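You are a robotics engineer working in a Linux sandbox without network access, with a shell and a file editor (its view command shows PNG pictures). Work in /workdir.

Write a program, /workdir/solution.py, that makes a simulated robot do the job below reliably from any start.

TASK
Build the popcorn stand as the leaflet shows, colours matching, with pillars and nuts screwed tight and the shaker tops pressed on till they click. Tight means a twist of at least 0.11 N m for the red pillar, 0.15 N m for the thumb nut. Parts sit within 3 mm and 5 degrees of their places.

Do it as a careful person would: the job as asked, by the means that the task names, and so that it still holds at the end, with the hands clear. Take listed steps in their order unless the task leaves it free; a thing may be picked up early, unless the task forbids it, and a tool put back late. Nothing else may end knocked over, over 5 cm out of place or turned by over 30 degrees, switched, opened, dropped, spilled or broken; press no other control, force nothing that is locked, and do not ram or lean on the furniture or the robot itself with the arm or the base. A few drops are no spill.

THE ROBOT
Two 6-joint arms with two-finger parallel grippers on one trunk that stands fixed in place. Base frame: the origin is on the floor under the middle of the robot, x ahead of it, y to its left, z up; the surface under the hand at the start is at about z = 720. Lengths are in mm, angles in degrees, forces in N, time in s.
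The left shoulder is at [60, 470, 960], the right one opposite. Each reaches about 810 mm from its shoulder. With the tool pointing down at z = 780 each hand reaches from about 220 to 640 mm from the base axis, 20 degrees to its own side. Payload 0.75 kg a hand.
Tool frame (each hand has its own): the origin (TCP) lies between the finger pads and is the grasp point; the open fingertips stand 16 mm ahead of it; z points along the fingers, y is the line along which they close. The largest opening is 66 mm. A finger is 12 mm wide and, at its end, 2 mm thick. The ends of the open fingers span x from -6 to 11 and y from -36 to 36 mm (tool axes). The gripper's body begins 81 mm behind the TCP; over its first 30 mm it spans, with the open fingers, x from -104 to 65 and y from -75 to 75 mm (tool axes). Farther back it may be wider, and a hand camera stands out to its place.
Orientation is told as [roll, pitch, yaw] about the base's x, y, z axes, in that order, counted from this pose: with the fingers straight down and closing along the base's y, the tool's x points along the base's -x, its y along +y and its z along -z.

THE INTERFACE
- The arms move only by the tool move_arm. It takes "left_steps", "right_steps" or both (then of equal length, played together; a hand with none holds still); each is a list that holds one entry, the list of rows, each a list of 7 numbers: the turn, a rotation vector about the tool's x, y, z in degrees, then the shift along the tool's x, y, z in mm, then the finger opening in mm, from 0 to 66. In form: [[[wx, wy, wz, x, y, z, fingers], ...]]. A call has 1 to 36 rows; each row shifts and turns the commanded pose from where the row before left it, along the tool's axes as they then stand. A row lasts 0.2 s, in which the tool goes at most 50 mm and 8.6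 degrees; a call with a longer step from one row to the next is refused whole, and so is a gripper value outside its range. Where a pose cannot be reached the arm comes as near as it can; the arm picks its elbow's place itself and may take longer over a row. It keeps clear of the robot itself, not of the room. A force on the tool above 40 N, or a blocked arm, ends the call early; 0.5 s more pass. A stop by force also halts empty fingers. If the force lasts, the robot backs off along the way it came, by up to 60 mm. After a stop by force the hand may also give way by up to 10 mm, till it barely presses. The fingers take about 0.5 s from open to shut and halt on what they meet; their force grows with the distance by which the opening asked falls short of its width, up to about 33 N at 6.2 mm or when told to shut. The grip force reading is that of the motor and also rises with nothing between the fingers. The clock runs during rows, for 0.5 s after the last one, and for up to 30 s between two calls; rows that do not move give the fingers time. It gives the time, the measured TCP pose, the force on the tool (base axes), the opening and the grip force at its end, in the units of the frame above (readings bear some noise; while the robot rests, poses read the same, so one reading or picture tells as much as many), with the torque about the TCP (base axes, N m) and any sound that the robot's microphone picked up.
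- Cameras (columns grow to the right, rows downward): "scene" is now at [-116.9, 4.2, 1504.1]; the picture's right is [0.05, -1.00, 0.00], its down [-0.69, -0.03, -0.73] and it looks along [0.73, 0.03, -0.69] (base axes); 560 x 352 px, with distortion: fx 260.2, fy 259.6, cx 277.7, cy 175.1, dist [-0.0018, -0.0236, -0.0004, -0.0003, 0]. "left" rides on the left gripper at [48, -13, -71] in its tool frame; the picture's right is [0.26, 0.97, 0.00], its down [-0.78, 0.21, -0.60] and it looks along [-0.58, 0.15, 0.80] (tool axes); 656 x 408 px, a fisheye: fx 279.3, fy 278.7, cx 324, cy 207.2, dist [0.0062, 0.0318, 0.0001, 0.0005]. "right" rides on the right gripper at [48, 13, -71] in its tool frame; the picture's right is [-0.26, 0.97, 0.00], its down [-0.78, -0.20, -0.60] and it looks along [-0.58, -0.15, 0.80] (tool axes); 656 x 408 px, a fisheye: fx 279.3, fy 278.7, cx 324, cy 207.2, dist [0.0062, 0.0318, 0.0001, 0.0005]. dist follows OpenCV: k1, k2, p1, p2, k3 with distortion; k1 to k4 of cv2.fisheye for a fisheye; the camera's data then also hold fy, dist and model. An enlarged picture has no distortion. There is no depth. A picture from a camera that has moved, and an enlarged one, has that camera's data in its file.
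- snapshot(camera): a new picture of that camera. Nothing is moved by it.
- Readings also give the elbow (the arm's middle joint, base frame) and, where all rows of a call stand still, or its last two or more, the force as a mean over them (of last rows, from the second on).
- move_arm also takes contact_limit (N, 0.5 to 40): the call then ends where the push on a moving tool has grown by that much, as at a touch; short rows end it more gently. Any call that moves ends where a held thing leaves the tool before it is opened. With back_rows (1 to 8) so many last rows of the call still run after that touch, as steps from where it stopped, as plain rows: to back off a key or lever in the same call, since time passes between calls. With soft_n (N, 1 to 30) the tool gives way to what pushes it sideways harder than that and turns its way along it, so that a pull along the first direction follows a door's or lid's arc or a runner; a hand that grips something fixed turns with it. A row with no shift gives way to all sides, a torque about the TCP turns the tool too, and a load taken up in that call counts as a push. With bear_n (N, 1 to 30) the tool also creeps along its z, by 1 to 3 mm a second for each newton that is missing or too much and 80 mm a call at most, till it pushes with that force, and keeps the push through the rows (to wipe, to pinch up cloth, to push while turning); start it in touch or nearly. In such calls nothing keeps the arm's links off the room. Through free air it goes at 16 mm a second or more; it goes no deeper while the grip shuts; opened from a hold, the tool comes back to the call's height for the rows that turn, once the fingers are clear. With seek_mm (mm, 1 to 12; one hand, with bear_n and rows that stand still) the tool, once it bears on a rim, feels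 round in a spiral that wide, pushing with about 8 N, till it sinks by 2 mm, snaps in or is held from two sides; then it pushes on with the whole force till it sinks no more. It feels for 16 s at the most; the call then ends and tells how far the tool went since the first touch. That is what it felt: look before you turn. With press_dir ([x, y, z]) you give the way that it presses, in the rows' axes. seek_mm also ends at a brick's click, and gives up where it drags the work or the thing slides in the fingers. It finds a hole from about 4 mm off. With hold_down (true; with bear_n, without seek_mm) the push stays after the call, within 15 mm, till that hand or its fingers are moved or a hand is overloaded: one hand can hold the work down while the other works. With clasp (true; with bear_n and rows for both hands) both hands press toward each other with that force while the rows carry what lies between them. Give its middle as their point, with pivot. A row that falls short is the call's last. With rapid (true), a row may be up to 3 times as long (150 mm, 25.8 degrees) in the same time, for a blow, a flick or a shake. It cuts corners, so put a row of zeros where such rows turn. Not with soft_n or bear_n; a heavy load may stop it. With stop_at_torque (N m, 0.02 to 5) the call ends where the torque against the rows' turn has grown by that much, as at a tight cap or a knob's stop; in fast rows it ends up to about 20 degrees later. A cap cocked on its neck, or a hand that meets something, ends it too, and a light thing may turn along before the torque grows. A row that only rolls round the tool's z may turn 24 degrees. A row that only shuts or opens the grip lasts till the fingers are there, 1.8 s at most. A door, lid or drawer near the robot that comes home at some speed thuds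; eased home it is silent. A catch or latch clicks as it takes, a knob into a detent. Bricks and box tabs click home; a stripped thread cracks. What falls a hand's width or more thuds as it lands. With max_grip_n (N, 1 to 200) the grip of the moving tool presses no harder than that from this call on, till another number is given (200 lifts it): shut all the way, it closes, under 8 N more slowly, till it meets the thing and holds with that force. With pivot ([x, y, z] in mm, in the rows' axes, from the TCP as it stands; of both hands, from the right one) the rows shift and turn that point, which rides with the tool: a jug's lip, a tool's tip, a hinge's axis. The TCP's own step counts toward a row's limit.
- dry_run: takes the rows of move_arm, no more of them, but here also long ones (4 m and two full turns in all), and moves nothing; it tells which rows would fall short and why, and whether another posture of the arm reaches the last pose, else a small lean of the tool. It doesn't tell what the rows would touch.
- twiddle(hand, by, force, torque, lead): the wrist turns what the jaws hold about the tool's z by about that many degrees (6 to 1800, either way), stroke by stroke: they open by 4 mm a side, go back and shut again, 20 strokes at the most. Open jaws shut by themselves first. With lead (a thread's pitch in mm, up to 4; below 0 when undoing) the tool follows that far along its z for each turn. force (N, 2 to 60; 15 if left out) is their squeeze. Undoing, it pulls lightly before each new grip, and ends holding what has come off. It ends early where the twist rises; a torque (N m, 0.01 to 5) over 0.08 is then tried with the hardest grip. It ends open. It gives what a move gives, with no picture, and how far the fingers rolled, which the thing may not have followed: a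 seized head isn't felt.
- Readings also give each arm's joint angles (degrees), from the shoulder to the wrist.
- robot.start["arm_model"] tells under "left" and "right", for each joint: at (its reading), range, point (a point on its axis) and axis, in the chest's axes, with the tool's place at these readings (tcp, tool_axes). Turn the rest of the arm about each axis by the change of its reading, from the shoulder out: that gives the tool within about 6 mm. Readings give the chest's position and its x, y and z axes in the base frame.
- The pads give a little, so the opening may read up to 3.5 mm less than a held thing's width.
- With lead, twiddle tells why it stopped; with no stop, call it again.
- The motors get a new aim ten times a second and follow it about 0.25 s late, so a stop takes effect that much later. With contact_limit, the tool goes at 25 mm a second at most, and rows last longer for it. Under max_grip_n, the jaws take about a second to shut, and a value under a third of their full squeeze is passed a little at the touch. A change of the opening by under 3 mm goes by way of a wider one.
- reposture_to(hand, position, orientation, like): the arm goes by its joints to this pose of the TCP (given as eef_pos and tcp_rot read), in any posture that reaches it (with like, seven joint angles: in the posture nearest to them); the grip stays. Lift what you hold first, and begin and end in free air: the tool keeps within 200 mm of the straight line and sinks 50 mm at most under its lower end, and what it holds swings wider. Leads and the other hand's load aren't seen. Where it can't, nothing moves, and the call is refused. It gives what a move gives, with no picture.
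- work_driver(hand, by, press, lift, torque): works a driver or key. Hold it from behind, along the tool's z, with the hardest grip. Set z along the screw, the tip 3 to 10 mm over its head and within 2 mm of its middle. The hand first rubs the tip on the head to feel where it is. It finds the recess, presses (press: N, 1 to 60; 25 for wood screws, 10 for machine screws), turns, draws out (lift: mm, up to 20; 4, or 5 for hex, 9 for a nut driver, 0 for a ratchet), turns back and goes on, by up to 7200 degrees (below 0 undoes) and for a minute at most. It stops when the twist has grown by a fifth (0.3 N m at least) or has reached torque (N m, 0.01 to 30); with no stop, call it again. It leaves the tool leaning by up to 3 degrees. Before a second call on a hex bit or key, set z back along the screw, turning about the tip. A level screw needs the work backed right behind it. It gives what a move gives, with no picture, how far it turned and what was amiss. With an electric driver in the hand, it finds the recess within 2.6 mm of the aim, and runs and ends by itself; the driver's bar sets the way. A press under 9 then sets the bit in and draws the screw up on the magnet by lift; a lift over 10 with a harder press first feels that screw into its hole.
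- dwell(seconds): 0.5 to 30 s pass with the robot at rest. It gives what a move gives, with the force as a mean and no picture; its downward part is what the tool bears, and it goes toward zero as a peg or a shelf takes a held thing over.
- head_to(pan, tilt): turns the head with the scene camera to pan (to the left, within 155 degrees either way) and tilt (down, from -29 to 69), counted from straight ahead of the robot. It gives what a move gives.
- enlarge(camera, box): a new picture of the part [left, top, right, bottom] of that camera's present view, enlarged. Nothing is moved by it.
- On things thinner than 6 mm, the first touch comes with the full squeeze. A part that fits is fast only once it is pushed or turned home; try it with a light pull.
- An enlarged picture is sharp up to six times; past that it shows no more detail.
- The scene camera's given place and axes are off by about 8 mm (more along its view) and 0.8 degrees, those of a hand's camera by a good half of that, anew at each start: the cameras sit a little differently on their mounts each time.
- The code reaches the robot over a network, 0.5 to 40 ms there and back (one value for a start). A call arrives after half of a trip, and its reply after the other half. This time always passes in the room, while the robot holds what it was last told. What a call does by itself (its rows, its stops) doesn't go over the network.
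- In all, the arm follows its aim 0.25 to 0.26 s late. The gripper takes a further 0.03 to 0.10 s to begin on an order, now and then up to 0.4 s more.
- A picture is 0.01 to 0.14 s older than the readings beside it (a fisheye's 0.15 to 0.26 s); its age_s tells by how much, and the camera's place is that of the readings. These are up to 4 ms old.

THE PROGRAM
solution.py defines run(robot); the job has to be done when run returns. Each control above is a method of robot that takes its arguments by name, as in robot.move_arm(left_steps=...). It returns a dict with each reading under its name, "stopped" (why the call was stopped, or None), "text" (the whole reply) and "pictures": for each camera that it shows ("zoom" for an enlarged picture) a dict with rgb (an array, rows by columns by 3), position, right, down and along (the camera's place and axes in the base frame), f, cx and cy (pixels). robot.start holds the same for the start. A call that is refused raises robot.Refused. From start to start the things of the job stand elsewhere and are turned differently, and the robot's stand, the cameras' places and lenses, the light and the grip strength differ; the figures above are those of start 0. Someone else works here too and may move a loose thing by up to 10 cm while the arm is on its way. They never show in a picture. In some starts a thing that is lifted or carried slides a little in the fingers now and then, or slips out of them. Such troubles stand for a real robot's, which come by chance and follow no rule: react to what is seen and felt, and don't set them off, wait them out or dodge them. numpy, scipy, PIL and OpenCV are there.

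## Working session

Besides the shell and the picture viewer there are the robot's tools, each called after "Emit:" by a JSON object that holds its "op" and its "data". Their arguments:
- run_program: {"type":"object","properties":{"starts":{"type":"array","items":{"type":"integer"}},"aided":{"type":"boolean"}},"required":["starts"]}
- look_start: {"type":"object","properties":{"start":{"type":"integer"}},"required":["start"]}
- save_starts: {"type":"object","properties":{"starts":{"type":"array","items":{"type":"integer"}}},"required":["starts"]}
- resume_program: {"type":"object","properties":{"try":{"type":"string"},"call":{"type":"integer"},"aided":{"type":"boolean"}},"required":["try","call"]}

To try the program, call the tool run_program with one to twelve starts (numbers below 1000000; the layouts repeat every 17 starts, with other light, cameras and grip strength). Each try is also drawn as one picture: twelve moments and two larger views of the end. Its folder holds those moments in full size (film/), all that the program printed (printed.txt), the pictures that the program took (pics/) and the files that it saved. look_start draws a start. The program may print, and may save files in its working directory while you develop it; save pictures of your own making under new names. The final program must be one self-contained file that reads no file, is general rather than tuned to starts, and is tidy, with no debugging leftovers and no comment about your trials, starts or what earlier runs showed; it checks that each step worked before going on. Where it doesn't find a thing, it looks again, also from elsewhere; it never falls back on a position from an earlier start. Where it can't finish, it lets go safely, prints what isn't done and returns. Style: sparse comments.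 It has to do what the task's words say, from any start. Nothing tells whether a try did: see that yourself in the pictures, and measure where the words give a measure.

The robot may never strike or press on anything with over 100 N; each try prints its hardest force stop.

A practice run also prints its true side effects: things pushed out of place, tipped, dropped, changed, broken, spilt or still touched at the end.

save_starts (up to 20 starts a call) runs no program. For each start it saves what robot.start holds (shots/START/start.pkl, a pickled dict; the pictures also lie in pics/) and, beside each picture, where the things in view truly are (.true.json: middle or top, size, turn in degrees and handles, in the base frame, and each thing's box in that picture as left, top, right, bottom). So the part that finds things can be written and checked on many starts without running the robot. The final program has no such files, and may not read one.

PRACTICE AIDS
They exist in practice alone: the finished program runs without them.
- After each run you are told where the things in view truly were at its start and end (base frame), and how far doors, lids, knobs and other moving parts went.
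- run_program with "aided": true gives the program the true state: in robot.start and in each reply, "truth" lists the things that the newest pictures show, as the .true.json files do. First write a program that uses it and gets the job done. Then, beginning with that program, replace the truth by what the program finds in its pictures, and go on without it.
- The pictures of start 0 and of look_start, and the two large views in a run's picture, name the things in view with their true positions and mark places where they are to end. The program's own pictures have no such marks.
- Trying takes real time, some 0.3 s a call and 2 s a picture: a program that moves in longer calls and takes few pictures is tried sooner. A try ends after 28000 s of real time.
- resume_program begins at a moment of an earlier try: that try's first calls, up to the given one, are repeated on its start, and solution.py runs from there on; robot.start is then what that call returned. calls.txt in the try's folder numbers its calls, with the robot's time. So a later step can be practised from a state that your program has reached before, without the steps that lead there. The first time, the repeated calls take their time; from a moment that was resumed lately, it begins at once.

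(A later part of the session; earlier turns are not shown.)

```bash
cd /workdir && wc -l src/*.py && cat src/a_arm.py
```

```text
   349 src/a_arm.py
   268 src/b_shapes.py
    63 src/base0.py
   447 src/c_vision.py
   267 src/d_plan.py
    89 src/dbg.py
   353 src/e_handle.py
   356 src/f_build.py
   117 src/lab.py
    61 src/lab2.py
  2370 total
"""Builds the popcorn stand with two arms.

Lengths are in mm and angles in degrees, in the robot's base frame.
"""
from collections import Counter, namedtuple
from contextlib import suppress
from functools import cached_property
from itertools import combinations, product

import cv2
import numpy as np
from scipy.spatial.transform import Rotation

X, Y, Z = np.eye(3)
DOWN = np.diag([-1.0, 1.0, -1.0])


class Setback(Exception):
    """A step did not work this time."""


# ---------------------------------------------------------------- geometry

def vec(*values):
    return np.array(values, float)


def norm(v):
    return np.linalg.norm(v, axis=-1)


def unit(v):
    return v / (norm(v)[..., None] + 1e-12)


def rot(v):
    return Rotation.from_rotvec(v, degrees=True).as_matrix()


def rotvec(R):
    return Rotation.from_matrix(R).as_rotvec(degrees=True)


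def about(i, j, angle):
    a = np.radians(angle)
    R = np.zeros(np.shape(a) + (3, 3))
    R[..., 3 - i - j, 3 - i - j] = 1
    R[..., i, i] = R[..., j, j] = np.cos(a)
    R[..., j, i] = np.sin(a)
    R[..., i, j] = -R[..., j, i]
    return R


def rx(angle):
    return about(1, 2, angle)


def ry(angle):
    return about(2, 0, angle)


def rz(angle):
    return about(0, 1, angle)


def heading(v):
    return np.degrees(np.arctan2(v[..., 1], v[..., 0]))


def between(a, b):
    return np.degrees(np.arccos(np.clip((unit(a) * unit(b)).sum(-1), -1, 1)))


def wrap(angle):
    return (angle + 180) % 360 - 180


def swing(a, b):
    """The shortest rotation that takes direction a to direction b."""
    return rot(unit(np.cross(a, b) + [1e-9, 0, 0]) * between(a, b)[..., None])


# -------------------------------------------------------------------- arms

ELBOW, FOREARM, HAND = vec(59.55, 0, 300), 300.0, 199.7
UPPER_ARM, ELBOW_BEND = norm(ELBOW), between(ELBOW, Z)
LOWEST = vec(-120, -60, 21, -150, 4, -172)
HIGHEST = vec(120, 69.8, 160, 150, 123, 172)
FRICTION = vec(0.15, 0.76, 0.4, 0.13, 0.14, 0.1)
CAMERA = vec(48.05, -12.73, -70.95)
OPEN = 66.0


def chain(q):
    """Elbow, wrist, tool point and tool axes as seen from the shoulder."""
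    R = rz(q[..., 0]) @ ry(q[..., 1])
    elbow = R @ ELBOW
    R = R @ ry(q[..., 2])
    wrist = elbow + R[..., 2] * FOREARM
    R = R @ rz(q[..., 3]) @ ry(q[..., 4]) @ rz(q[..., 5])
    return elbow, wrist, wrist + R[..., 2] * HAND, R


class Arm:
    """One arm, steered in true joint angles with sag and friction fed forward."""

    def __init__(self, robot, side):
        self.robot, self.side = robot, side
        self.sign = 1 if side == 'left' else -1
        self.shoulder = vec(60, 470 * self.sign, 960)
        self.raw = np.zeros(6)
        self.correct(np.zeros(18))
        self.bias = np.zeros(6)
        self.opening = OPEN
        self.heard = ''
        self.held = self.grasp = self.cast = None
        self.slipped, self.adrift = False, True
        self.read(robot.start)
        self.aim = self.raw - self.sag(self.raw)
        picture = robot.start['pictures'][side]
        self.mount = chain(self.raw)[3].T @ camera_axes(picture)

    def correct(self, errors):
        """Sets the joint offsets and the shift and turn of the camera and of the shoulder."""
        self.errors = errors
        self.origin, self.stance = self.shoulder + errors[12:15], rot(errors[15:])
        self.update()

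    def forward(self, q):
        _, _, p, R = chain(q)
        return self.origin + p @ self.stance.T, self.stance @ R

    def inverse(self, p, R, least_bend=0.0):
        R = self.stance.T @ R
        w = (p - self.origin) @ self.stance - HAND * R[..., 2]
        c = (norm(w) ** 2 - UPPER_ARM ** 2 - FOREARM ** 2) / (2 * UPPER_ARM * FOREARM)
        bend = np.maximum(np.arccos(np.clip(c, -1, 1)), np.radians(least_bend))
        lift = np.arctan2(FOREARM * np.sin(bend), UPPER_ARM + FOREARM * np.cos(bend))
        q1, q2 = heading(w), between(w, Z) - np.degrees(lift) - ELBOW_BEND
        q3 = np.degrees(bend) + ELBOW_BEND
        M = np.swapaxes(rz(q1) @ ry(q2 + q3), -1, -2) @ R
        q6 = heading(M[..., 2, :] * [-1, 1, 1])
        return np.stack([q1, q2, q3, heading(M[..., 2]), between(M[..., 2], Z), q6], -1)

    def reaches(self, q, margin=0.0):
        q, spare = q - self.errors[:6], margin * vec(1, 0.3, 1, 1, 1, 1)
        return ((q > LOWEST + spare) & (q < HIGHEST - spare)).all(-1) & (self.bulge(q) < 55 - 2 * margin)

    def bulge(self, q):
        """How far an upper arm that leans back stands out to the side."""
        turn, lean = np.sin(np.radians([q[..., 0], q[..., 1]]))
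        return self.sign * ELBOW[2] * turn * np.minimum(lean, 0)

    def jacobian(self, q, tip=np.zeros(3)):
        p, R = self.forward(q + np.vstack([np.zeros(6), np.eye(6) * 0.01]))
        p = p + R @ tip
        return np.hstack([p[1:] - p[0], rotvec(R[1:] @ R[0].T)]).T / 0.01

    @staticmethod
    def sag(q):
        a, b, c = np.sin(np.radians([q[1] + ELBOW_BEND, q[1] + q[2], q[1] + q[2] + q[4]]))
        return vec(0, 0.82 * a + 0.6 * b + 0.21 * c, 0.4 * b + 0.09 * c, 0, 0.1 * b + 0.3 * c, 0)

    def camera(self, raw, errors):
        _, _, p, R = chain(raw + errors[:6])
        eye = p + R @ (CAMERA * [1, self.sign, 1] + errors[6:9])
        stance = rot(errors[15:])
        return (self.shoulder + errors[12:15] + stance @ eye,
                stance @ R @ rot(errors[9:12]) @ self.mount)

    def read(self, reply):
        """Takes in a reply; the rounded joint readings are refined by the pose."""
        def get(name):
            return np.array(reply[f'{self.side}_{name}'], float)
        q = get('joint angles')[[0, 1, 3, 4, 5, 6]]
        q[[0, 3, 5]] *= -self.sign
        _, _, p, R = chain(q)
        told = Rotation.from_euler('xyz', get('tcp_rot'), degrees=True).as_matrix() @ DOWN
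        weight = vec(0.4, 0.4, 0.4, 1, 1, 1)
        J = self.jacobian(q) * weight[:, None]
        miss = np.r_[get('eef_pos') - self.shoulder - p, rotvec(told @ R.T)] * weight
        self.raw = q + np.linalg.solve(J.T @ J + np.eye(6), J.T @ miss)
        self.force, self.torque = get('wrist_force'), get('wrist_torque')
        self.width = float(get('gripper_width'))
        self.stopped = reply.get('stopped')
        self.heard += str(reply.get('heard') or '')
        self.reply = reply  #dbg
        self.update()

    def update(self):
        self.q = self.raw + self.errors[:6]
        self.p, self.R = self.forward(self.q)

    def anchor(self):
        """Sets the commanded pose anew, so that it is known exactly."""
        aim = self.raw - self.sag(self.raw)
        _, _, p, R = chain(aim)
        like = np.insert(self.raw * [-self.sign, 1, 1, -self.sign, 1, -self.sign], 2, 0)
        turn = Rotation.from_matrix(R @ DOWN).as_euler('xyz', degrees=True)
        with suppress(self.robot.Refused):
            self.read(self.robot.reposture_to(hand=self.side, position=(p + self.shoulder).tolist(),
                                              orientation=turn.tolist(), like=like.tolist()))
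            self.aim, self.bias, self.adrift = aim, np.zeros(6), False

    def send(self, aims, **options):
        """Plays commanded joint angles as rows; False if the robot stopped."""
        rows = []
        for aim in aims:
            (p0, R0), (p1, R1) = self.forward(self.aim), self.forward(aim)
            turn = rotvec(R0.T @ R1)
            rolling = norm(turn[:2]) < 1e-4 and (abs((p1 - p0) @ R0) < [1e-3, 1e-3, 0.25]).all()
            limit = 23.5 if rolling else 8.5
            n = int(max(norm(turn) / limit, norm(p1 - p0) / 49)) + 1
            for i in range(n):
                shift = (R0 @ rot(turn * i / n)).T @ (p1 - p0) / n
                rows.append(np.r_[turn / n, shift, self.opening].round(4).tolist())
            self.aim = np.array(aim)
        for i in range(0, len(rows), 36):
            reply = self.robot.move_arm(**{self.side + '_steps': [rows[i:i + 36]]}, **options)
            self.read(reply)
            self.stopped = self.stopped or next((k for k in reply if 'out of reach' in k), None)
            log_move(self, len(rows))
            if self.stopped:
                self.slipped = 'left the tool' in self.stopped
                self.aim, self.adrift = self.raw.copy(), True
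                return False
        return True

    def lag(self):
        """How far each joint's command runs ahead of the joint."""
        return self.aim + self.sag(self.raw) - self.bias - self.raw

    def follow(self, path, free=True, **options):
        """Moves through true joint angles; free moves also train the bias."""
        lead, last, aims = np.clip(self.lag(), -FRICTION, FRICTION), self.q, []
        start = self.q
        for q in path:
            lead = np.clip(lead + (q - last) * 16, -FRICTION, FRICTION)
            aims.append(q - self.errors[:6] - self.sag(q) + self.bias + lead)
            last = q
        done = self.send(aims, **options)
        if done and free:
            driven = (abs(lead) >= FRICTION) & (abs(last - start) > 0.03)
            self.bias = np.clip(self.bias + 0.35 * driven * (last - self.q), -0.8, 0.8)
        return done

    def line(self, p, R, step=10.0, start=None):
        """Joint angles along a straight line of the tool."""
        q = self.q if start is None else start
        p0, R0 = self.forward(q)
        turn = rotvec(R @ R0.T)
        n = int(max(norm(p - p0) / step, norm(turn) / 7)) + 1
        t = np.arange(1, n + 1)[:, None] / n
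        return self.inverse(p0 + (p - p0) * t, rot(turn * t) @ R0)

    def rise(self, q, height):
        """Joint angles that lead straight up to a height, as nearly as the arm can."""
        p, R = self.forward(q)
        if height < p[2] + 2:
            return q[None]
        path = self.inverse(np.linspace(p, vec(*p[:2], height), int((height - p[2]) / 30) + 2)[1:], R, 12)
        return np.vstack([q, np.clip(path, LOWEST + self.errors[:6], HIGHEST + self.errors[:6])])

    def arc(self, a, b, bow=0.0):
        """Joint angles along a line of the joints, bowed sideways by the first joint."""
        def at(t):
            return a + np.outer(t, b - a) + np.outer(4 * t * (1 - t), [bow, 0, 0, 0, 0, 0])
        q = at(np.linspace(0, 1, 13))
        p, R = self.forward(q)
        turns = norm(rotvec(R[1:] @ np.swapaxes(R[:-1], 1, 2)))
        n = int(12 * max(norm(np.diff(p, axis=0)).max() / 42, turns.max() / 7.6,
                         abs(np.diff(q[:, :3], axis=0)).max() / 7)) + 1
        return at(np.arange(1, n + 1) / n)

    def slide(self, p, R=None, step=10.0, **options):
        path = self.line(p, self.R if R is None else R, step)
        if not self.reaches(path, -2.5).all():
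            raise Setback('a place is out of reach')
        return self.follow(path, **options)

    def settle(self, p, R, within=0.6, tip=np.zeros(3), height=1.5, turn=1.0, tries=6):
        """Corrects in free air until the tool's point `tip` stands where it should."""
        weight = 1 / vec(within, within, height, 1, 1, turn)
        for _ in range(tries):
            miss = np.r_[p + R @ tip - self.p - self.R @ tip, rotvec(R @ self.R.T)] * weight
            if max(norm(miss[:2]), abs(miss[2]), norm(miss[3:5]), abs(miss[5])) < 1:
                return
            J = self.jacobian(self.q, tip) * weight[:, None]
            options = []
            for used in range(8):
                joints = [j for j in range(6) if j > 2 or used >> j & 1]
                change = np.zeros(6)
                A = J[:, joints]
                change[joints] = np.linalg.solve(A.T @ A + 0.05 * np.eye(len(joints)), A.T @ miss)
                options.append((norm(J @ change - miss) ** 2 + 0.2 * len(joints), change))
            change = min(options, key=lambda option: option[0])[1]
            if not self.follow([self.q + 0.9 * change * (abs(change) > 0.04)]):
                return

    def lower(self, p, R, step=2.5, push=6.0):
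        """Sinks to p in short steps until something bears; gives the height left."""
        z = self.p[2]
        while self.p[2] > p[2] + 1 and z > self.p[2] - push:
            z = min(z, self.p[2]) - min(step, max(self.p[2] - p[2], 1.5))
            q = self.inverse(vec(*p[:2], z), R)
            q[3:] = self.inverse(vec(*p[:2], max(z, self.p[2] - step)), R)[3:]
            if not self.follow([q], free=False):
                break
        return self.p[2] - p[2]

    def clicked(self):
        return 'snap' in self.heard or 'click' in self.heard

    def press(self, push):
        """Bears down ever harder, without drifting aside, until something clicks."""
        p, R, aside = self.p, self.R, np.zeros(3)
        for depth in np.arange(4, push + 1, 2):
            aside = np.clip(aside + 0.8 * (p - self.p) * [1, 1, 0], -8, 8)
            q = self.inverse(vec(*p[:2], self.p[2] - depth) + aside, R)
            q[3:] = self.inverse(vec(*p[:2], self.p[2]), R)[3:]
            if self.clicked() or not self.follow([q], free=False):
                break

    def roll(self, angle, sink=0.0, step=23.0, **options):
        """Turns about the tool's axis."""
        n = int(abs(angle) / step) + 1
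        p, R = self.forward(self.aim)
        t = np.arange(1, n + 1) / n
        return self.send(self.inverse(p + np.outer(t * sink, R[:, 2]), R @ rz(t * angle)), **options)

    def twist(self):
        """The torque against a tightening turn of the tool."""
        return -self.torque @ self.R[:, 2]

    def let_go(self, opening):
        """Stops pressing on whatever the tool touches, without turning back, and opens."""
        self.send([np.r_[(self.raw - self.sag(self.raw) + self.bias)[:5], self.aim[5]]])
        self.fingers(opening)
        if self.adrift:
            self.anchor()

    def fingers(self, opening, **options):
        self.opening = float(np.clip(opening, 0, OPEN))
        self.send([self.aim] * 2, **options)


def camera_axes(picture):
    u, _, v = np.linalg.svd(np.c_[picture['right'], picture['down'], picture['along']])
    return u @ v
```

```bash
cd /workdir && cat src/b_shapes.py
```

```text
# ------------------------------------------------------------------ shapes

def circle(x, y, r, n=32):
    a = np.arange(n) * 2 * np.pi / n
    return np.c_[x + r * np.cos(a), y + r * np.sin(a)]


def oblong(x0, y0, x1, y1, r=0.0):
    corners = [(x1 - r, y1 - r), (x0 + r, y1 - r), (x0 + r, y0 + r), (x1 - r, y0 + r)]
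    return np.vstack([np.roll(circle(*corner, r, 16), -4 * i, 0)[:5 if r else 1]
                      for i, corner in enumerate(corners)])


def mirrored(half):
    return np.vstack([half, np.array(half, float)[::-1] * [-1, 1]])


def raised(points, z):
    return np.c_[points, np.full(len(points), float(z))]


def grid(*axes):
    return np.stack(np.meshgrid(*axes, indexing='ij'), -1).reshape(-1, len(axes)).astype(float)


def trace(loops, step):
    """Points and directions along closed polygons."""
    points, ways = [], []
    for loop in loops:
        for a, b in zip(loop, np.roll(loop, -1, 0)):
            n = int(norm(b - a) / step) + 1
            points += [a + (b - a) * (i + 0.5) / n for i in range(n)]
            ways += [unit(b - a)] * n
    return np.array(points), np.array(ways)


def both(a, b):
    """The signed distance to the common part of two shapes at right angles."""
    return np.minimum(np.maximum(a, b), 0) + np.hypot(np.maximum(a, 0), np.maximum(b, 0))


class Figure:
    """The signed distance to a plane figure whose first loop is the outer one."""

    def __init__(self, loops, grain):
        self.low, self.high, self.grain = loops[0].min(0) - 30, loops[0].max(0) + 30, grain
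        inside = np.zeros(np.int32((self.high - self.low) / grain + 2)[::-1], np.uint8)
        cv2.fillPoly(inside, [np.int32((loop - self.low) / grain + 0.5) for loop in loops], 1)
        self.field = grain * (cv2.distanceTransform(1 - inside, cv2.DIST_L2, 0)
                              - cv2.distanceTransform(inside, cv2.DIST_L2, 0) + inside)

    def distance(self, u, v):
        a, b = np.clip(u, self.low[0], self.high[0]), np.clip(v, self.low[1], self.high[1])
        column = np.int32((a - self.low[0]) / self.grain + 0.5)
        row = np.int32((b - self.low[1]) / self.grain + 0.5)
        return self.field[row, column] + np.hypot(u - a, v - b)


class Block:
    """A box, given by two opposite corners, that only has to be kept clear of."""

    def __init__(self, *corners):
        low, high = vec(*corners).reshape(2, 3)
        self.middle, self.half = (low + high) / 2, (high - low) / 2
        self.size = norm(self.half)

    def distance(self, P):
        x, y, z = np.moveaxis(abs(P - self.middle) - self.half, -1, 0)
        return both(both(x, y), z)


class Plate:
    """A flat part between two heights, with holes and printed marks."""

    def __init__(self, rim, bottom, top, holes=(), marks=(), floor=None, step=4.0):
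        self.bottom, self.top, self.floor = bottom, top, floor
        self.whole, self.holed = Figure([rim], 0.5), Figure([rim, *holes], 0.5)
        self.points, self.ways = trace([rim, *holes, *marks], step)
        self.cloud = np.vstack([raised(trace([rim], 14)[0], z) for z in (bottom, top)])
        self.middle = (self.cloud.min(0) + self.cloud.max(0)) / 2
        self.size = norm(self.cloud - self.middle).max()

    def distance(self, P):
        x, y, z = np.moveaxis(P, -1, 0)
        d = both(self.holed.distance(x, y), np.maximum(z - self.top, self.bottom - z))
        if self.floor is None:
            return d
        return np.minimum(d, both(self.whole.distance(x, y),
                                  np.maximum(z - self.floor, self.bottom - z)))

    def outline(self, eye):
        return raised(self.points, self.top if eye[2] > 0 else self.bottom), raised(self.ways, 0)


class Round:
    """A body of revolution.

    The profile lists (radius, height); rings are its visible circles as (radius,
    height, rounding); sides are the profile's segments that show as straight
    edges; paint is where it bears its colour.
    """

    def __init__(self, profile, rings, sides, paint):
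        self.profile, self.rings, self.sides = np.array(profile, float), rings, sides
        self.section = Figure([mirrored(profile)], 0.25)
        self.radius, self.top = self.profile.max(0)
        self.cloud = np.vstack([raised(circle(0, 0, r, 12), z) for r, z in profile])
        self.paint = np.vstack([raised(circle(0, 0, r, 19), z) for r, z in paint])
        self.middle = Z * self.top / 2
        self.size = norm(self.cloud - self.middle).max()

    def distance(self, P):
        return self.section.distance(np.hypot(P[..., 0], P[..., 1]), P[..., 2])

    def outline(self, eye):
        points, ways = [], []
        for r, z, rounding in self.rings:
            out = raised(circle(0, 0, 1, int(min(max(12 + 2 * r, 450 * r / norm(eye)), 64))), 0)
            core = out * (r - rounding) + Z * (z - rounding)
            sight = eye - core
            slope = np.arctan2(-(sight * out).sum(1), sight[:, 2])[:, None]
            keep = (slope[:, 0] > 0) & (slope[:, 0] < np.pi / 2) | (rounding < 2)
            slope = np.where(slope > 0, np.minimum(slope, np.pi / 2), np.minimum(-slope, 0.8))
            points.append((core + rounding * (out * np.cos(slope) + Z * np.sin(slope)))[keep])
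            ways.append(np.cross(Z, out)[keep])
        for i in self.sides:
            (r0, z0), (r1, z1) = self.profile[i:i + 2]
            c = (r0 + (r1 - r0) * (eye[2] - z0) / (z1 - z0)) / (norm(eye[:2]) + 1e-9)
            for sign in (-1, 1) if abs(c) < 1 else ():
                out = rz(heading(eye) + sign * np.degrees(np.arccos(c)))[:, 0]
                a, b = out * r0 + Z * z0, out * r1 + Z * z1
                n = int(norm(np.cross(b - a, unit(eye - a))) * 6 / self.radius) + 1
                points.append(a + np.outer(np.arange(n) + 0.5, b - a) / n)
                ways.append(np.tile(unit(b - a), (n, 1)))
        points, ways = np.vstack(points), np.vstack(ways)
        seen = self.shows(points, eye)
        return points[seen], ways[seen]

    def facing(self, eye):
        """How squarely each spot of paint shows from `eye`."""
        rise = self.distance(self.paint + 4 * unit(eye - self.paint)) / 4
        return np.clip(4 * rise - 0.5, 0, 1)

    def shows(self, points, eye):
        steps = np.arange(1.5, 2 * self.size, 1.5)[:, None, None]
        return self.distance(points + steps * unit(eye - points)).min(0) > -0.3


class Stack:
    """The shape of several things that stand on one another."""

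    def __init__(self, things):
        self.things, self.middle, self.cloud = things, things[0].middle, things[0].cloud

    def outline(self, eye):
        outlines = [thing.outline(eye, [other for other in self.things[1:] if other is not thing])
                    for thing in self.things]
        return [np.vstack(part) for part in zip(*outlines)]


TABLE, TABLE_WIDTH = 720.0, 1200.0
AREA = np.array([[250.0, -650.0], [830.0, 560.0]])
PAD_X = 2.3
POCKETS = {'blue': -66.0, 'yellow': 0.0, 'red': 66.0}
STUDS = {'left': -119.0, 'right': 119.0}
POCKET_Y, STUD_Y, SLOT_Y = -53.0, 22.0, 42.0

BASE = Plate(oblong(-135, -82.5, 135, 82.5, 12), 0, 20, floor=12,
             holes=[circle(x, POCKET_Y, 20) for x in POCKETS.values()])
RACK = Plate(oblong(-133, -38, 133, 54, 12), 0, 8,
             holes=[*(circle(x, 0, 27.35) for x in POCKETS.values()),
                    *(circle(x, 0, 3.9, 12) for x in STUDS.values()),
                    oblong(-15.65, SLOT_Y - 2.5, 15.65, SLOT_Y + 2.5)])
SIGN = Plate(mirrored([(12.6, 0), (14.6, 2), (14.7, 18), (29.8, 18), (29.8, 50.6),
                       (65, 55), (65, 92)]), -2, 2, marks=[oblong(-62, 57.7, 62, 89.1)], step=3)
BOARD = Plate(oblong(-130, -140, 130, 140, 12), 0, 9)
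LEAFLET = Plate(oblong(-210, 0, 210, 297), -30, 0)
PILLAR = Round([(12.5, 0), (12.5, 44.5), (3, 44.5), (3, 62.5)],
               rings=[(12.5, 0, 0), (12.5, 44.5, 0.5), (2.2, 62.5, 0)], sides=[0, 2],
               paint=[(12.5, 8), (12.5, 22), (12.5, 36)])
NUT = Round([(12.5, 0), (12.5, 16), (11.3, 18.8), (8.5, 20)],
            rings=[(12.5, 0, 0), (12.5, 20, 4)], sides=[0],
            paint=[(12.5, 7), (12.5, 14), (7, 20)])
TUB = Round([(21, 0), (29, 85), (27, 85), (19, 3)],
            rings=[(21, 0, 0), (29, 85, 0)], sides=[0],
            paint=[(22.5, 15), (25, 42), (27.5, 70)])
SHAKER = Round([(19, 0), (19, 50), (17.8, 52.8), (15.4, 55), (15.4, 64.5), (13.9, 66)],
               rings=[(19, 0, 0), (19, 19, 0), (19, 41, 0), (19, 54, 4), (15.4, 66, 1.5)], sides=[0, 3],
               paint=[(19, 22), (19, 38)])
TOP = Round([(19, 0), (19, 15), (18, 16)],
            rings=[(19, 0, 0), (19, 16, 1.2)], sides=[0],
            paint=[(19, 8), (14, 16), (5, 16)])

# The parts in the leaflet's order: place on the base, arm, and the part to aim by.
# A part meets its stud or hole `entry` above its place and sinks freely to `rest` above it.
Seat = namedtuple('Seat', 'place side guide entry rest')
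SEATS = {
    **{f'{s} pillar': Seat(vec(x, STUD_Y, 20), s, 'base', 11, 4.2) for s, x in STUDS.items()},
    'rack': Seat(vec(0, STUD_Y, 64.5), 'left', 'base', 18, 0),
    **{f'{s} nut': Seat(vec(x, STUD_Y, 72.5), s, 'rack', 10, 6) for s, x in STUDS.items()},
    'sign': Seat(vec(0, STUD_Y + SLOT_Y, 54.5), 'left', 'rack', 18, 0),
    **{f'{c} tub': Seat(vec(x, STUD_Y, 20), 'right', 'rack', 53, 0) for c, x in POCKETS.items()},
    **{f'{c} shaker': Seat(vec(x, POCKET_Y, 12), 'right', 'base', 8, 0) for c, x in POCKETS.items()},
    **{f'{c} top': Seat(vec(x, POCKET_Y, 68), 'right', f'{c} shaker', 10, 0)
       for c, x in POCKETS.items()}}
TIGHT = {PILLAR: 0.11, NUT: 0.15}


class Thing:
    """A shape at a place."""

    def __init__(self, name, shape, p=np.zeros(3), R=np.eye(3), colour=None):
        self.name, self.shape, self.p, self.R, self.colour = name, shape, p, R, colour

    def at(self, p, R=None):
        return Thing(self.name, self.shape, p, self.R if R is None else R, self.colour)

    def place(self, local):
        return local @ self.R.T + self.p

    def moved(self, p, R):
        """The thing as seen from outside the frame (p, R) that it is given in."""
        return self.at(p + R @ self.p, R @ self.R)

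    def within(self, p, R):
        return self.at((self.p - p) @ R, R.T @ self.R)

    def local(self, P):
        return (P - self.p) @ self.R

    @property
    def middle(self):
        return self.place(self.shape.middle)

    @property
    def cloud(self):
        return self.place(self.shape.cloud)

    @property
    def tilt(self):
        return between(self.R[:, 2], Z)

    def distance(self, P):
        return self.shape.distance(self.local(P))

    def outline(self, eye, others=()):
        """The edges seen from `eye`, as points and directions."""
        points, ways = self.shape.outline(self.local(eye))
        points, ways = self.place(points), ways @ self.R.T
        for other in others:
            rays = unit(eye - points)
            along = ((other.middle - points) * rays).sum(1)
            near = norm(other.middle - points - along[:, None] * rays) < other.shape.size
            if near.any() and other.shape.size < 170:
                steps = np.arange(-other.shape.size, other.shape.size, 2.5)[:, None]
                steps = np.clip(along[near] + steps, 4, norm(eye - points[near]))
                near[near] = other.distance(points[near] + steps[..., None] * rays[near]).min(0) < 0.8
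                points, ways = points[~near], ways[~near]
        return points, ways


def finger(heights, opening, side, across=(-1, 1)):
    """Points on a finger's two faces at these heights of the tool's frame."""
    u, v, z = grid(across, (0, 1), heights).T
    x = np.interp(z, [-45, 16], [0, PAD_X]) + u * np.interp(z, [-75, -45, 16], [22, 29, 6])
    return np.c_[x, side * (opening / 2 + v * np.minimum(2 + 0.38 * (16 - z), 25)), z]
```

```bash
cd /workdir && cat src/c_vision.py
```

```text
# ------------------------------------------------------------------ vision

def sample(image, uv):
    flat = np.float32(uv).reshape(-1, 2)
    padded = np.resize(flat, (len(flat) // 512 + 1, 512, 2))
    values = cv2.remap(image, padded, None, cv2.INTER_LINEAR).reshape(-1, *image.shape[2:])
    return values[:len(flat)].reshape(*uv.shape[:-1], *image.shape[2:])


def blur(image, sigma):
    return cv2.GaussianBlur(image, (0, 0), sigma)


def ramp(value, low, high):
    return np.clip((value - low) / (high - low), 0, 1)


class View:
    """A picture with its camera; channels are log brightness and two colour ratios."""

    def __init__(self, picture, eye, R, hidden=None):
        self.eye, self.R, self.rgb = eye, R, picture['rgb']
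        self.focus = vec(picture['f'], picture.get('fy', picture['f']))
        self.centre = vec(picture['cx'], picture['cy'])
        self.fisheye = picture['dist'] if picture.get('model') == 'fisheye' else None
        r, g, b = cv2.split(np.log(blur(np.float32(self.rgb), 0.7) + 8))
        self.image = cv2.merge([(r + g + b) / 3, 2.5 * (r - g), 1.5 * (b - g)])
        self.mask = np.ones_like(r) if hidden is None else np.float32(~hidden)
        if self.fisheye is not None:
            v, u = np.indices(r.shape)
            self.mask *= np.hypot(u - self.centre[0], v - self.centre[1]) < 1.13 * self.focus[0]
        self.mask[[0, -1]] = self.mask[:, [0, -1]] = 0
        self.mask = cv2.erode(self.mask, np.ones((5, 5)))
        gx, gy = (cv2.Sobel(blur(self.image, 0.8), -1, *d) / 8 for d in ((1, 0), (0, 1)))
        flow = cv2.merge([(gx * gx - gy * gy).sum(2), 2 * (gx * gy).sum(2)])
        self.faint = 0.008 + 1.5 * np.sqrt(np.median(norm(flow)[self.mask > 0]))
        self.flow = np.float32(flow / (norm(flow)[..., None] + self.faint ** 2))

    def project(self, P, eye=None, R=None):
        d = (P - (self.eye if eye is None else eye)) @ (self.R if R is None else R)
        if self.fisheye is None:
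            return d[..., :2] / np.maximum(d[..., 2:], 1) * self.focus + self.centre
        r = np.hypot(d[..., :1], d[..., 1:2]) + 1e-9
        a = np.arctan2(r, d[..., 2:])
        bent = a * np.polyval([*self.fisheye[::-1], 1], np.minimum(a * a, 2))
        return d[..., :2] * (bent / r) * self.focus + self.centre

    def normals(self, points, ways):
        uv = self.project(points)
        along = unit(self.project(points + 0.1 * ways) - uv)
        return uv, along[..., ::-1] * [1, -1]

    def cover(self, points):
        """Leaves the convex hull of these points out of all fits."""
        hull = cv2.convexHull(np.int32(self.project(points)))
        cv2.fillConvexPoly(self.mask, hull, 0)
        cv2.polylines(self.mask, [hull], True, 0, 9)

    @cached_property
    def fields(self):
        return {sigma: blur(self.flow * self.mask[..., None], sigma) for sigma in (1.5, 3)}

    def scale(self, P):
        """Roughly the pixels per mm at P."""
        return self.focus[0] / (norm(P - self.eye) if self.fisheye is not None
                                else (P - self.eye) @ self.R[:, 2])

    def agreement(self, sigma, points, ways, moved):
        """How well edges run along an outline, for each moved copy of its points."""
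        n = self.normals(points, ways)[1]
        doubled = np.float32(np.c_[n[:, 0] ** 2 - n[:, 1] ** 2, 2 * n[:, 0] * n[:, 1]])
        return sample(self.fields[sigma], self.project(moved)).reshape(len(moved), -1) @ doubled.ravel()

    def match(self, points, ways, reach):
        """Finds an edge across each outline point: points, pixels, normals, weights."""
        shown = sample(self.mask, self.project(points)) > 0.99
        points = points[shown]
        uv, n = self.normals(points, ways[shown])
        steps = np.arange(-reach - 1, reach + 1.01, 0.5)
        across = uv[:, None] + n[:, None] * steps[:, None]
        along = n[:, None, ::-1] * [1.5, -1.5]
        strip = sum(sample(self.image, across + k * along) for k in (-1, 0, 1)) / 3
        G = norm(strip[:, 2:] - strip[:, :-2])
        a, b, c, steps = G[:, :-2], G[:, 1:-1], G[:, 2:], steps[2:-2]
        doubled = np.c_[n[:, 0] ** 2 - n[:, 1] ** 2, 2 * n[:, 0] * n[:, 1]]
        aligned = (unit(sample(self.flow, across[:, 2:-2])) * doubled[:, None]).sum(2)
        strength = b * b / (b * b + self.faint ** 2) * ramp(aligned, 0.2, 0.8)
        strength *= (b >= a) & (b > c) & (sample(self.mask, across[:, 2:-2]) > 0.99)
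        liked = strength * b ** 0.3 * np.exp(-0.5 * (steps / reach) ** 2)
        best = np.arange(len(points)), liked.argmax(1)
        bend = np.minimum(a[best] - 2 * b[best] + c[best], -1e-9)
        offset = steps[best[1]] + 0.25 * np.clip((a[best] - c[best]) / bend, -1, 1)
        return points, uv + n * offset[:, None], n, strength[best]

    @cached_property
    def cast(self):
        """The camera's colour cast, judged by the table top."""
        return np.median(self.image[self.mask > 0], 0) - [0, 0.2, -0.27]

    @cached_property
    def colours(self):
        """How much each pixel looks red, yellow, blue or like varnished wood."""
        _, red, blue = cv2.split((self.image - self.cast) / [1, 2.5, 1.5])
        maps = {'red': ramp(red, 0.25, 0.5) * ramp(red + 1.5 * blue, 0, 0.2),
                'yellow': ramp(-blue - 0.5 * red, 0.4, 0.6) * ramp(-blue - 2 * red, -0.05, 0.15),
                'blue': ramp(blue - red, 0.3, 0.5) * ramp(blue, 0.08, 0.2),
                'wood': ramp(red, 0.14, 0.28) * ramp(-blue - red, -0.2, -0.05)}
        maps['wood'] *= 1 - maps['yellow']
        return {name: np.float32(image * self.mask) for name, image in maps.items()}


def overhead(views):
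    """Blends pictures taken from one place into a view straight down, a pixel a mm."""
    (x0, y0), (x1, y1) = AREA[0] - [50, 100], AREA[1] + [130, 50]
    eye, height = views[0].eye, TABLE + 15
    P = grid(np.arange(x1, x0, -1), np.arange(y1, y0, -1), [height]).reshape(int(x1 - x0), -1, 3)
    rgb, total = np.zeros(P.shape), np.zeros(P.shape[:2])
    for view in views:
        uv = view.project(P)
        weight = np.maximum(np.minimum(uv, vec(*view.mask.shape[::-1]) - 1 - uv), 0).prod(2)
        rgb[weight > 0] += sample(view.rgb, uv[weight > 0]) * weight[weight > 0, None]
        total += weight
    picture = {'rgb': np.uint8(rgb / (total[..., None] + 1e-9) + 0.5),
               'f': eye[2] - height, 'cx': y1 - eye[1], 'cy': x1 - eye[0]}
    return View(picture, eye, np.c_[-Y, -X, -Z], hidden=total == 0)


def adjust(misses, weights, x, spread, scale):
    """Robust least squares for parameters that are 0 within `spread` beforehand."""
    for _ in range(2):
        r = misses(x)
        J = np.array([misses(x + step) - r for step in 1e-3 * np.eye(len(x))]).T / 1e-3
        change = np.zeros(len(x))
        for _ in range(5):
            w = weights / (1 + ((r + J @ change) / scale) ** 2)
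            change = -np.linalg.solve(J.T @ (w[:, None] * J) + np.diag(spread ** -2.0),
                                      J.T @ (w * r) + x / spread ** 2)
        x = x + change
    return x


def off_edge(view, found, P=None, eye=None, R=None):
    points, pixels, normals, _ = found
    return ((view.project(points if P is None else P, eye, R) - pixels) * normals).sum(1)


def likeness(thing, views, others=()):
    """The share of a thing's visible outline that lies on edges in the pictures."""
    good = count = 0
    for view in views:
        found = view.match(*thing.outline(view.eye, others), 2)
        slack = max(1.0, 0.5 * view.scale(thing.middle))
        good += (found[3] * ramp(-abs(off_edge(view, found)) / slack, -1.5, -0.75)).sum()
        count += len(found[0])
    return good / max(count, 25)


def fit(thing, views, spread, others=(), frame=np.eye(3), pivot=None, tries=400):
    """Fits a thing's outline to pictures.

    `spread` tells how far it may shift along and turn about the axes of `frame`.
    Gives the fitted thing and its likeness.
    """
    spread = np.maximum(vec(*spread), 1e-3)
    pivot = thing.middle if pivot is None else pivot

    def turned(x):
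        return rot(x[..., 3:] @ frame.T)

    def moved(P, x):
        shift = pivot + x[..., :3] @ frame.T
        return (P - pivot) @ np.swapaxes(turned(x), -1, -2) + shift[..., None, :]

    def posed(x):
        return thing.at(moved(thing.p[None], x)[0], turned(x) @ thing.R)

    x = np.zeros(6)
    outlines = [thing.outline(view.eye, others) for view in views]
    if tries:
        outlines = [(P[::len(P) // 100 + 1], T[::len(P) // 100 + 1]) for P, T in outlines]
        random, scatter = np.random.default_rng(0), np.diag(spread ** 2)
        for sigma, rounds in ((3, (4, 2, 1)), (1.5, (1, 1, 1, 1))):
            for more in rounds:
                xs = x + random.standard_normal((more * tries, 6)) @ np.linalg.cholesky(scatter).T
                score = sum(view.agreement(sigma, P, T, moved(P, xs))
                            for view, (P, T) in zip(views, outlines))
                best = xs[np.argsort(0.05 * norm(xs / spread) ** 2 - score)[:20]]
                x, scatter = best[0], (best - best[0]).T @ (best - best[0]) / 20
    for reach in (4, 3, 2, 1.5):
        now = posed(x)
        found = [view.match(*now.outline(view.eye, others), reach) for view in views]
        before = [thing.place(now.local(f[0])) for f in found]

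        def misses(x):
            return np.concatenate([off_edge(view, f, moved(P, x))
                                   for view, f, P in zip(views, found, before)])
        x = adjust(misses, np.concatenate([f[3] for f in found]), x, spread, reach / 4)
    return posed(x), likeness(posed(x), views, others)


def clearest(views, thing, count, others=()):
    """The pictures that show a thing largest and most nearly whole."""
    def worth(view):
        return sample(view.mask, view.project(thing.cloud)).mean() ** 2 * view.scale(thing.middle)
    views = [view for view in sorted(views, key=worth)[::-1][:count + 2] if worth(view) > 0.2]
    if others:
        views.sort(key=lambda view: -worth(view) * shown(thing, view, others))
    return views[:count]


def shown(thing, view, others):
    points = thing.outline(view.eye, others)[0]
    return sample(view.mask, view.project(points)).sum() / len(thing.outline(view.eye)[0])


def scan(views, poses, places, sigma, keep, tints=None):
    """The likeliest few of all the poses, each with its middle tried over all places."""
    hits, tiles = [], np.floor(places[:, :2] / (35 * sigma)) @ [1000, 1]
    for tile in np.unique(tiles):
        here = places[tiles == tile]
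        shifts = (here - here.mean(0))[:, None]
        moved = [pose.at(pose.p + here.mean(0) - pose.middle * [1, 1, 0]) for pose in poses]
        used = clearest(views, moved[0], 3)
        for pose in moved:
            score = np.zeros(len(here))
            for view in used:
                P, T = pose.outline(view.eye)
                P, T = P[::len(P) // 100 + 1], T[::len(P) // 100 + 1]
                score += view.agreement(sigma, P, T, P + shifts) / len(P) / len(used)
                if tints:
                    score += 0.3 * painted(pose, view, tints[view], shifts) / len(used)
            hits.append((score.max(), pose.at(pose.p + shifts[score.argmax(), 0])))
    best = []
    for _, pose in sorted(hits, key=lambda hit: -hit[0]):
        if len(best) < keep and all(norm(pose.cloud - b.cloud).max() > 10 * sigma for b in best):
            best.append(pose)
    return best


def painted(thing, view, tint, shifts=0, unseen=0):
    """How much of a round thing's coloured surface shows that colour; `unseen` if none is in view."""
    pixels = view.project(thing.place(thing.shape.paint) + shifts)
    facing = thing.shape.facing(thing.local(view.eye))
    share = sample(tint, pixels) @ facing / (0.3 if thing.shape is TUB else 0.5)
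    return np.minimum((share + unseen) / (sample(view.mask, pixels) @ facing + 1), 1)


def may_be(thing, view):
    """How well a thing's colour agrees with a picture."""
    if isinstance(thing.shape, Plate):
        return 1
    return min(2 * painted(thing, view, view.colours[thing.colour], unseen=1), 1)


def borrowed(thing, view, known):
    """The share of a nut's outline that runs along edges of plates, which look much like it."""
    if thing.shape is not NUT:
        return 0
    edges = [other.place(raised(other.shape.points, z)) for other in known
             if isinstance(other.shape, Plate) for z in (other.shape.bottom, other.shape.top)]
    pixels = view.project(thing.outline(view.eye)[0])
    apart = norm(pixels[:, None] - view.project(np.vstack(edges))).min(1)
    return (apart < 3 * view.scale(thing.middle)).mean()


def rested(thing, floor):
    return thing.at(thing.p + Z * (floor - thing.cloud[:, 2].min()))


def lying(shape, yaw):
    """The turn of a round thing on its side, with its top toward `yaw`."""
    (r0, z0), (r1, z1) = shape.profile[:2]
    return rz(yaw) @ ry(heading(vec(r1 - r0, z1 - z0)))


def find_plate(view, thing, yaws, low, high):
    places = grid(*map(np.arange, low, high, (5, 5)), [0])
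    poses = [thing.at(thing.p, rz(yaw) @ thing.R) for yaw in yaws]
    fits = [fit(pose, [view], (4, 4, 0.5, 0, 0, 2), tries=100)[0]
            for pose in scan([view], poses, places, 3, 6)]
    fits = [fit(pose, [view], (4, 4, 4, 0.5, 0.5, 1), tries=0) for pose in fits]
    return max(fits, key=lambda f: f[1])


def find_flat(views, thing, known, area):
    """Looks for a flat part that is turned about as it was, or else lies any way round."""
    places = grid(*map(np.arange, *area, (4, 4)), [0])
    best = thing, 0
    kept = [thing.at(thing.p, rz(yaw) @ thing.R) for yaw in range(-40, 41, 4)]
    fallen = [rested(thing.at(thing.p, rz(yaw)), TABLE + 4) for yaw in range(0, 360, 5)]
    for poses in (kept, fallen):
        for pose in scan(views[:1], poses, places, 3, 4) if best[1] < 0.5 else ():
            found = fit(pose, views, (4, 4, 4, 1, 1, 2), known, tries=100)
            if found[1] > best[1] and shown(found[0], views[0], known) > 0.5:
                best = found
    return best


def find_round(views, thing, known, area=AREA):
    """Looks for a round part, standing or lying, that is none of the known things."""
    places = grid(*map(np.arange, *area, (2, 2)), [0])
    places[:, 2] = floor_under(places, known)
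    tints, lit = {}, False
    for view in views:
        tint = tints[view] = view.colours[thing.colour].copy()
        for other in known:
            if other.colour == thing.colour and (other.middle - view.eye) @ view.R[:, 2] > 0:
                cv2.fillConvexPoly(tint, cv2.convexHull(np.int32(view.project(other.cloud))), 0)
        middles = view.project(places + Z * min(thing.shape.top / 2, 30))
        lit |= sample(blur(tint, 10), middles) > 0.04
    places = places[lit]
    for other in known:
        places = places[other.distance(places + 12 * Z) > 2]
    best = thing, 0
    for turns, odds in (([np.eye(3)], 1), (lying(thing.shape, np.arange(0, 360, 12)), 0.8)):
        poses = [rested(thing.at(thing.p, R), 0) for R in turns]
        for pose in scan(views, poses, places, 1.5, 4, tints):
            for floor in floors_near(pose, known):
                sight = pose.middle - views[0].eye
                guess = pose.at(pose.p + sight * (rested(pose, floor).p - pose.p)[2] / sight[2])
                found, score = fit(guess, views, leeway(pose, known, 3), known, tries=80)
                colour = max(painted(found, view, tints[view]) for view in views)
                share = max(shown(found, view, known) for view in views)
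                sunk = (floor_under(found.cloud, known) - found.cloud[:, 2] > 4).mean()
                score -= max(min(borrowed(found, view, known) for view in views) - 0.2, 0)
                score *= odds * min(1.5 * colour, 1) * min(2 * share, 1) * (1 - sunk)
                free = all(min(other.distance(found.middle), norm(other.middle - found.middle) - 9) > 3
                           for other in known)
                if score > best[1] and free:
                    best = found, score
        if best[1] > 0.7:
            break
    return best


def floors_near(thing, known):
    ring = raised(circle(0, 0, thing.shape.radius + 3, 12), 0)
    return np.unique(floor_under(thing.middle + ring, known))


def leeway(thing, known, shift):
    """How far a part at rest may be from where it is thought to be."""
    if isinstance(thing.shape, Plate):
        return shift, shift, 1.5, 1, 3 if thing.tilt > 45 else 1, 2
    lean = 1 if len(floors_near(thing, known)) == 1 else 14 if thing.shape.top < 30 else 4
    return shift, shift, 1.5, lean, lean, 5 if thing.tilt > 10 else 0


def floor_under(P, known):
    """The height of the table, or of the board, base or rack, under these points."""
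    floor = np.full(P.shape[:-1], TABLE)
    for other in known:
        if (shape := other.shape) in (BOARD, BASE, RACK):
            level = other.p[2] if shape is RACK else TABLE
            x, y, _ = np.moveaxis(other.local(P * [1, 1, 0] + level * Z), -1, 0)
            for figure, height in ((shape.whole, shape.floor), (shape.holed, shape.top)):
                if height:
                    floor = np.maximum(floor, (figure.distance(x, y) < 0) * (level + height))
    return floor


def hand_view(arm, picture):
    view = View(picture, *arm.camera(arm.raw, arm.errors))
    if arm.cast is not None:
        view.cast = arm.cast
    for side in (-1, 1):
        for z in range(16, -64, -10):
            view.cover(finger(vec(z + 1, z - 10), arm.width, side) @ arm.R.T + arm.p)
    return view


ARM_ERRORS = vec(1.5, 1.5, 1.5, 3, 3, 3, 4, 4, 5, 0.4, 0.4, 0.3, 5, 5, 5, 0.8, 0.8, 0.01)


def calibrate(arms, shots, top, base):
    """Fits the errors of both arms and of the scene camera to their pictures of the base.

    Gives the base, the scene camera's error and the likeness in each hand picture.
    """
    spread = np.r_[ARM_ERRORS, ARM_ERRORS, 8, 8, 8, 0.8, 0.8, 0.8, 30, 30, 0.1, 0.01, 0.01, 3]
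    views, told = [view for _, _, view in shots] + [top], (top.eye, top.R)
    level = base.at(vec(*base.p[:2], TABLE), rz(heading(base.R[:, 0])))

    def cameras(x):
        hands = [arm.camera(raw, x[18 * arms.index(arm):][:18]) for arm, raw, _ in shots]
        return hands + [(told[0] + x[36:39], rot(x[39:42]) @ told[1])]

    def placed(x):
        return level.at(level.p + x[42:45], rot(x[45:]) @ level.R)

    x = np.zeros(48)
    for doubt, scales in ((3.5, (40, 15, 6, 2, 1)), (1, (4, 2, 1)), (0, (0.5,)), (0, (0.4,))):
        seen = [fit(base, [view], doubt * vec(4, 4, 4, 1, 1, 1), pivot=view.eye, tries=200)
                if doubt else (base, likeness(base, [view])) for view in views[:-1]] + [(base, 1)]
        found = [view.match(*pose.outline(view.eye), 2) for view, (pose, _) in zip(views, seen)]
        points = [pose.local(f[0]) for f, (pose, _) in zip(found, seen)]
        weights = np.concatenate([f[3] * score ** 4 for f, (_, score) in zip(found, seen)])

        def misses(x):
            now = placed(x)
            return np.concatenate([off_edge(view, f, now.place(P), *camera)
                                   for view, f, P, camera in zip(views, found, points, cameras(x))])
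        for scale in scales:
            x = adjust(misses, weights / max(scale, 1) ** 2, x, spread, scale)
        for view, camera in zip(views, cameras(x)):
            view.eye, view.R = camera
        base = placed(x)
        log('   calib', vec(*[s for _, s in seen]))
    for arm, errors in zip(arms, x[:36].reshape(2, 18)):
        arm.correct(errors)
        arm.cast = np.median([view.cast for owner, _, view in shots if owner is arm], 0)
        log('   errors', errors)
    log('   scene', x[36:42])
    return base, x[36:42], vec(*[likeness(base, [view]) for view in views[:-1]])


def round_parts():
    parts = [Thing(f'{colour} {name}', shape, colour=colour) for name, shape in
             (('tub', TUB), ('shaker', SHAKER), ('top', TOP)) for colour in POCKETS]
    return parts + [Thing(f'{side} {name}', shape, colour=colour) for name, shape, colour in
                    (('pillar', PILLAR, 'red'), ('nut', NUT, 'wood')) for side in STUDS]


def find_fixtures(view):
    """Finds the rack and the sign, the two boards and the leaflet."""
    def find(name, shape, height, lean, low, high):
        thing, score = find_plate(view, Thing(name, shape, Z * (TABLE + height), rx(lean)),
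                                  range(-102, -77, 4), low, high)
        log('   found', name, thing.p.round(), round(heading(thing.R[:, 0]), 1), round(score, 2))
        return thing
    rack = find('rack', RACK, 25, 0, (420, 60), (700, 440))
    left = fit(Thing('left board', BOARD, vec(*rack.p[:2], TABLE), rz(heading(rack.R[:, 0]))),
               [view], (3, 3, 0, 0, 0, 1), [rack], tries=50)[0]
    sign = find('sign', SIGN, 9, 90, left.p[:2] + [70, -50], left.p[:2] + [150, 50])
    right = find('right board', BOARD, 0, 0, (450, -520), (660, -180))
    middle = (left.p[1] + right.p[1]) / 2
    leaflet = find('leaflet', LEAFLET, 0, 64, (720, middle - 20), (850, middle + 20))
    sign.colour, rack.colour = 'red', 'wood'
    holder = Thing('holder', Block(-30, -10, 0, 30, 10, 16), sign.p, rz(heading(sign.R[:, 0])))
    ribs = Thing('ribs', Block(-36, -50, 9, 36, 50, 20), left.p, left.R)
    prop = Thing('prop', Block(-210, 30, 0, 210, 200, 60), leaflet.p, rz(heading(leaflet.R[:, 0])))
    wall = Thing('wall', Block(-500, -100, 0, 1500, 0, 2000), Y * (middle - TABLE_WIDTH / 2 + 10))
    return [rack, sign, left, right, leaflet, holder, ribs, prop, wall,
            Thing('table', Block(100, -1000, 0, 1000, 1000, TABLE)),
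            Thing('trunk', Block(-300, -600, 0, 175, 600, 830))]
```

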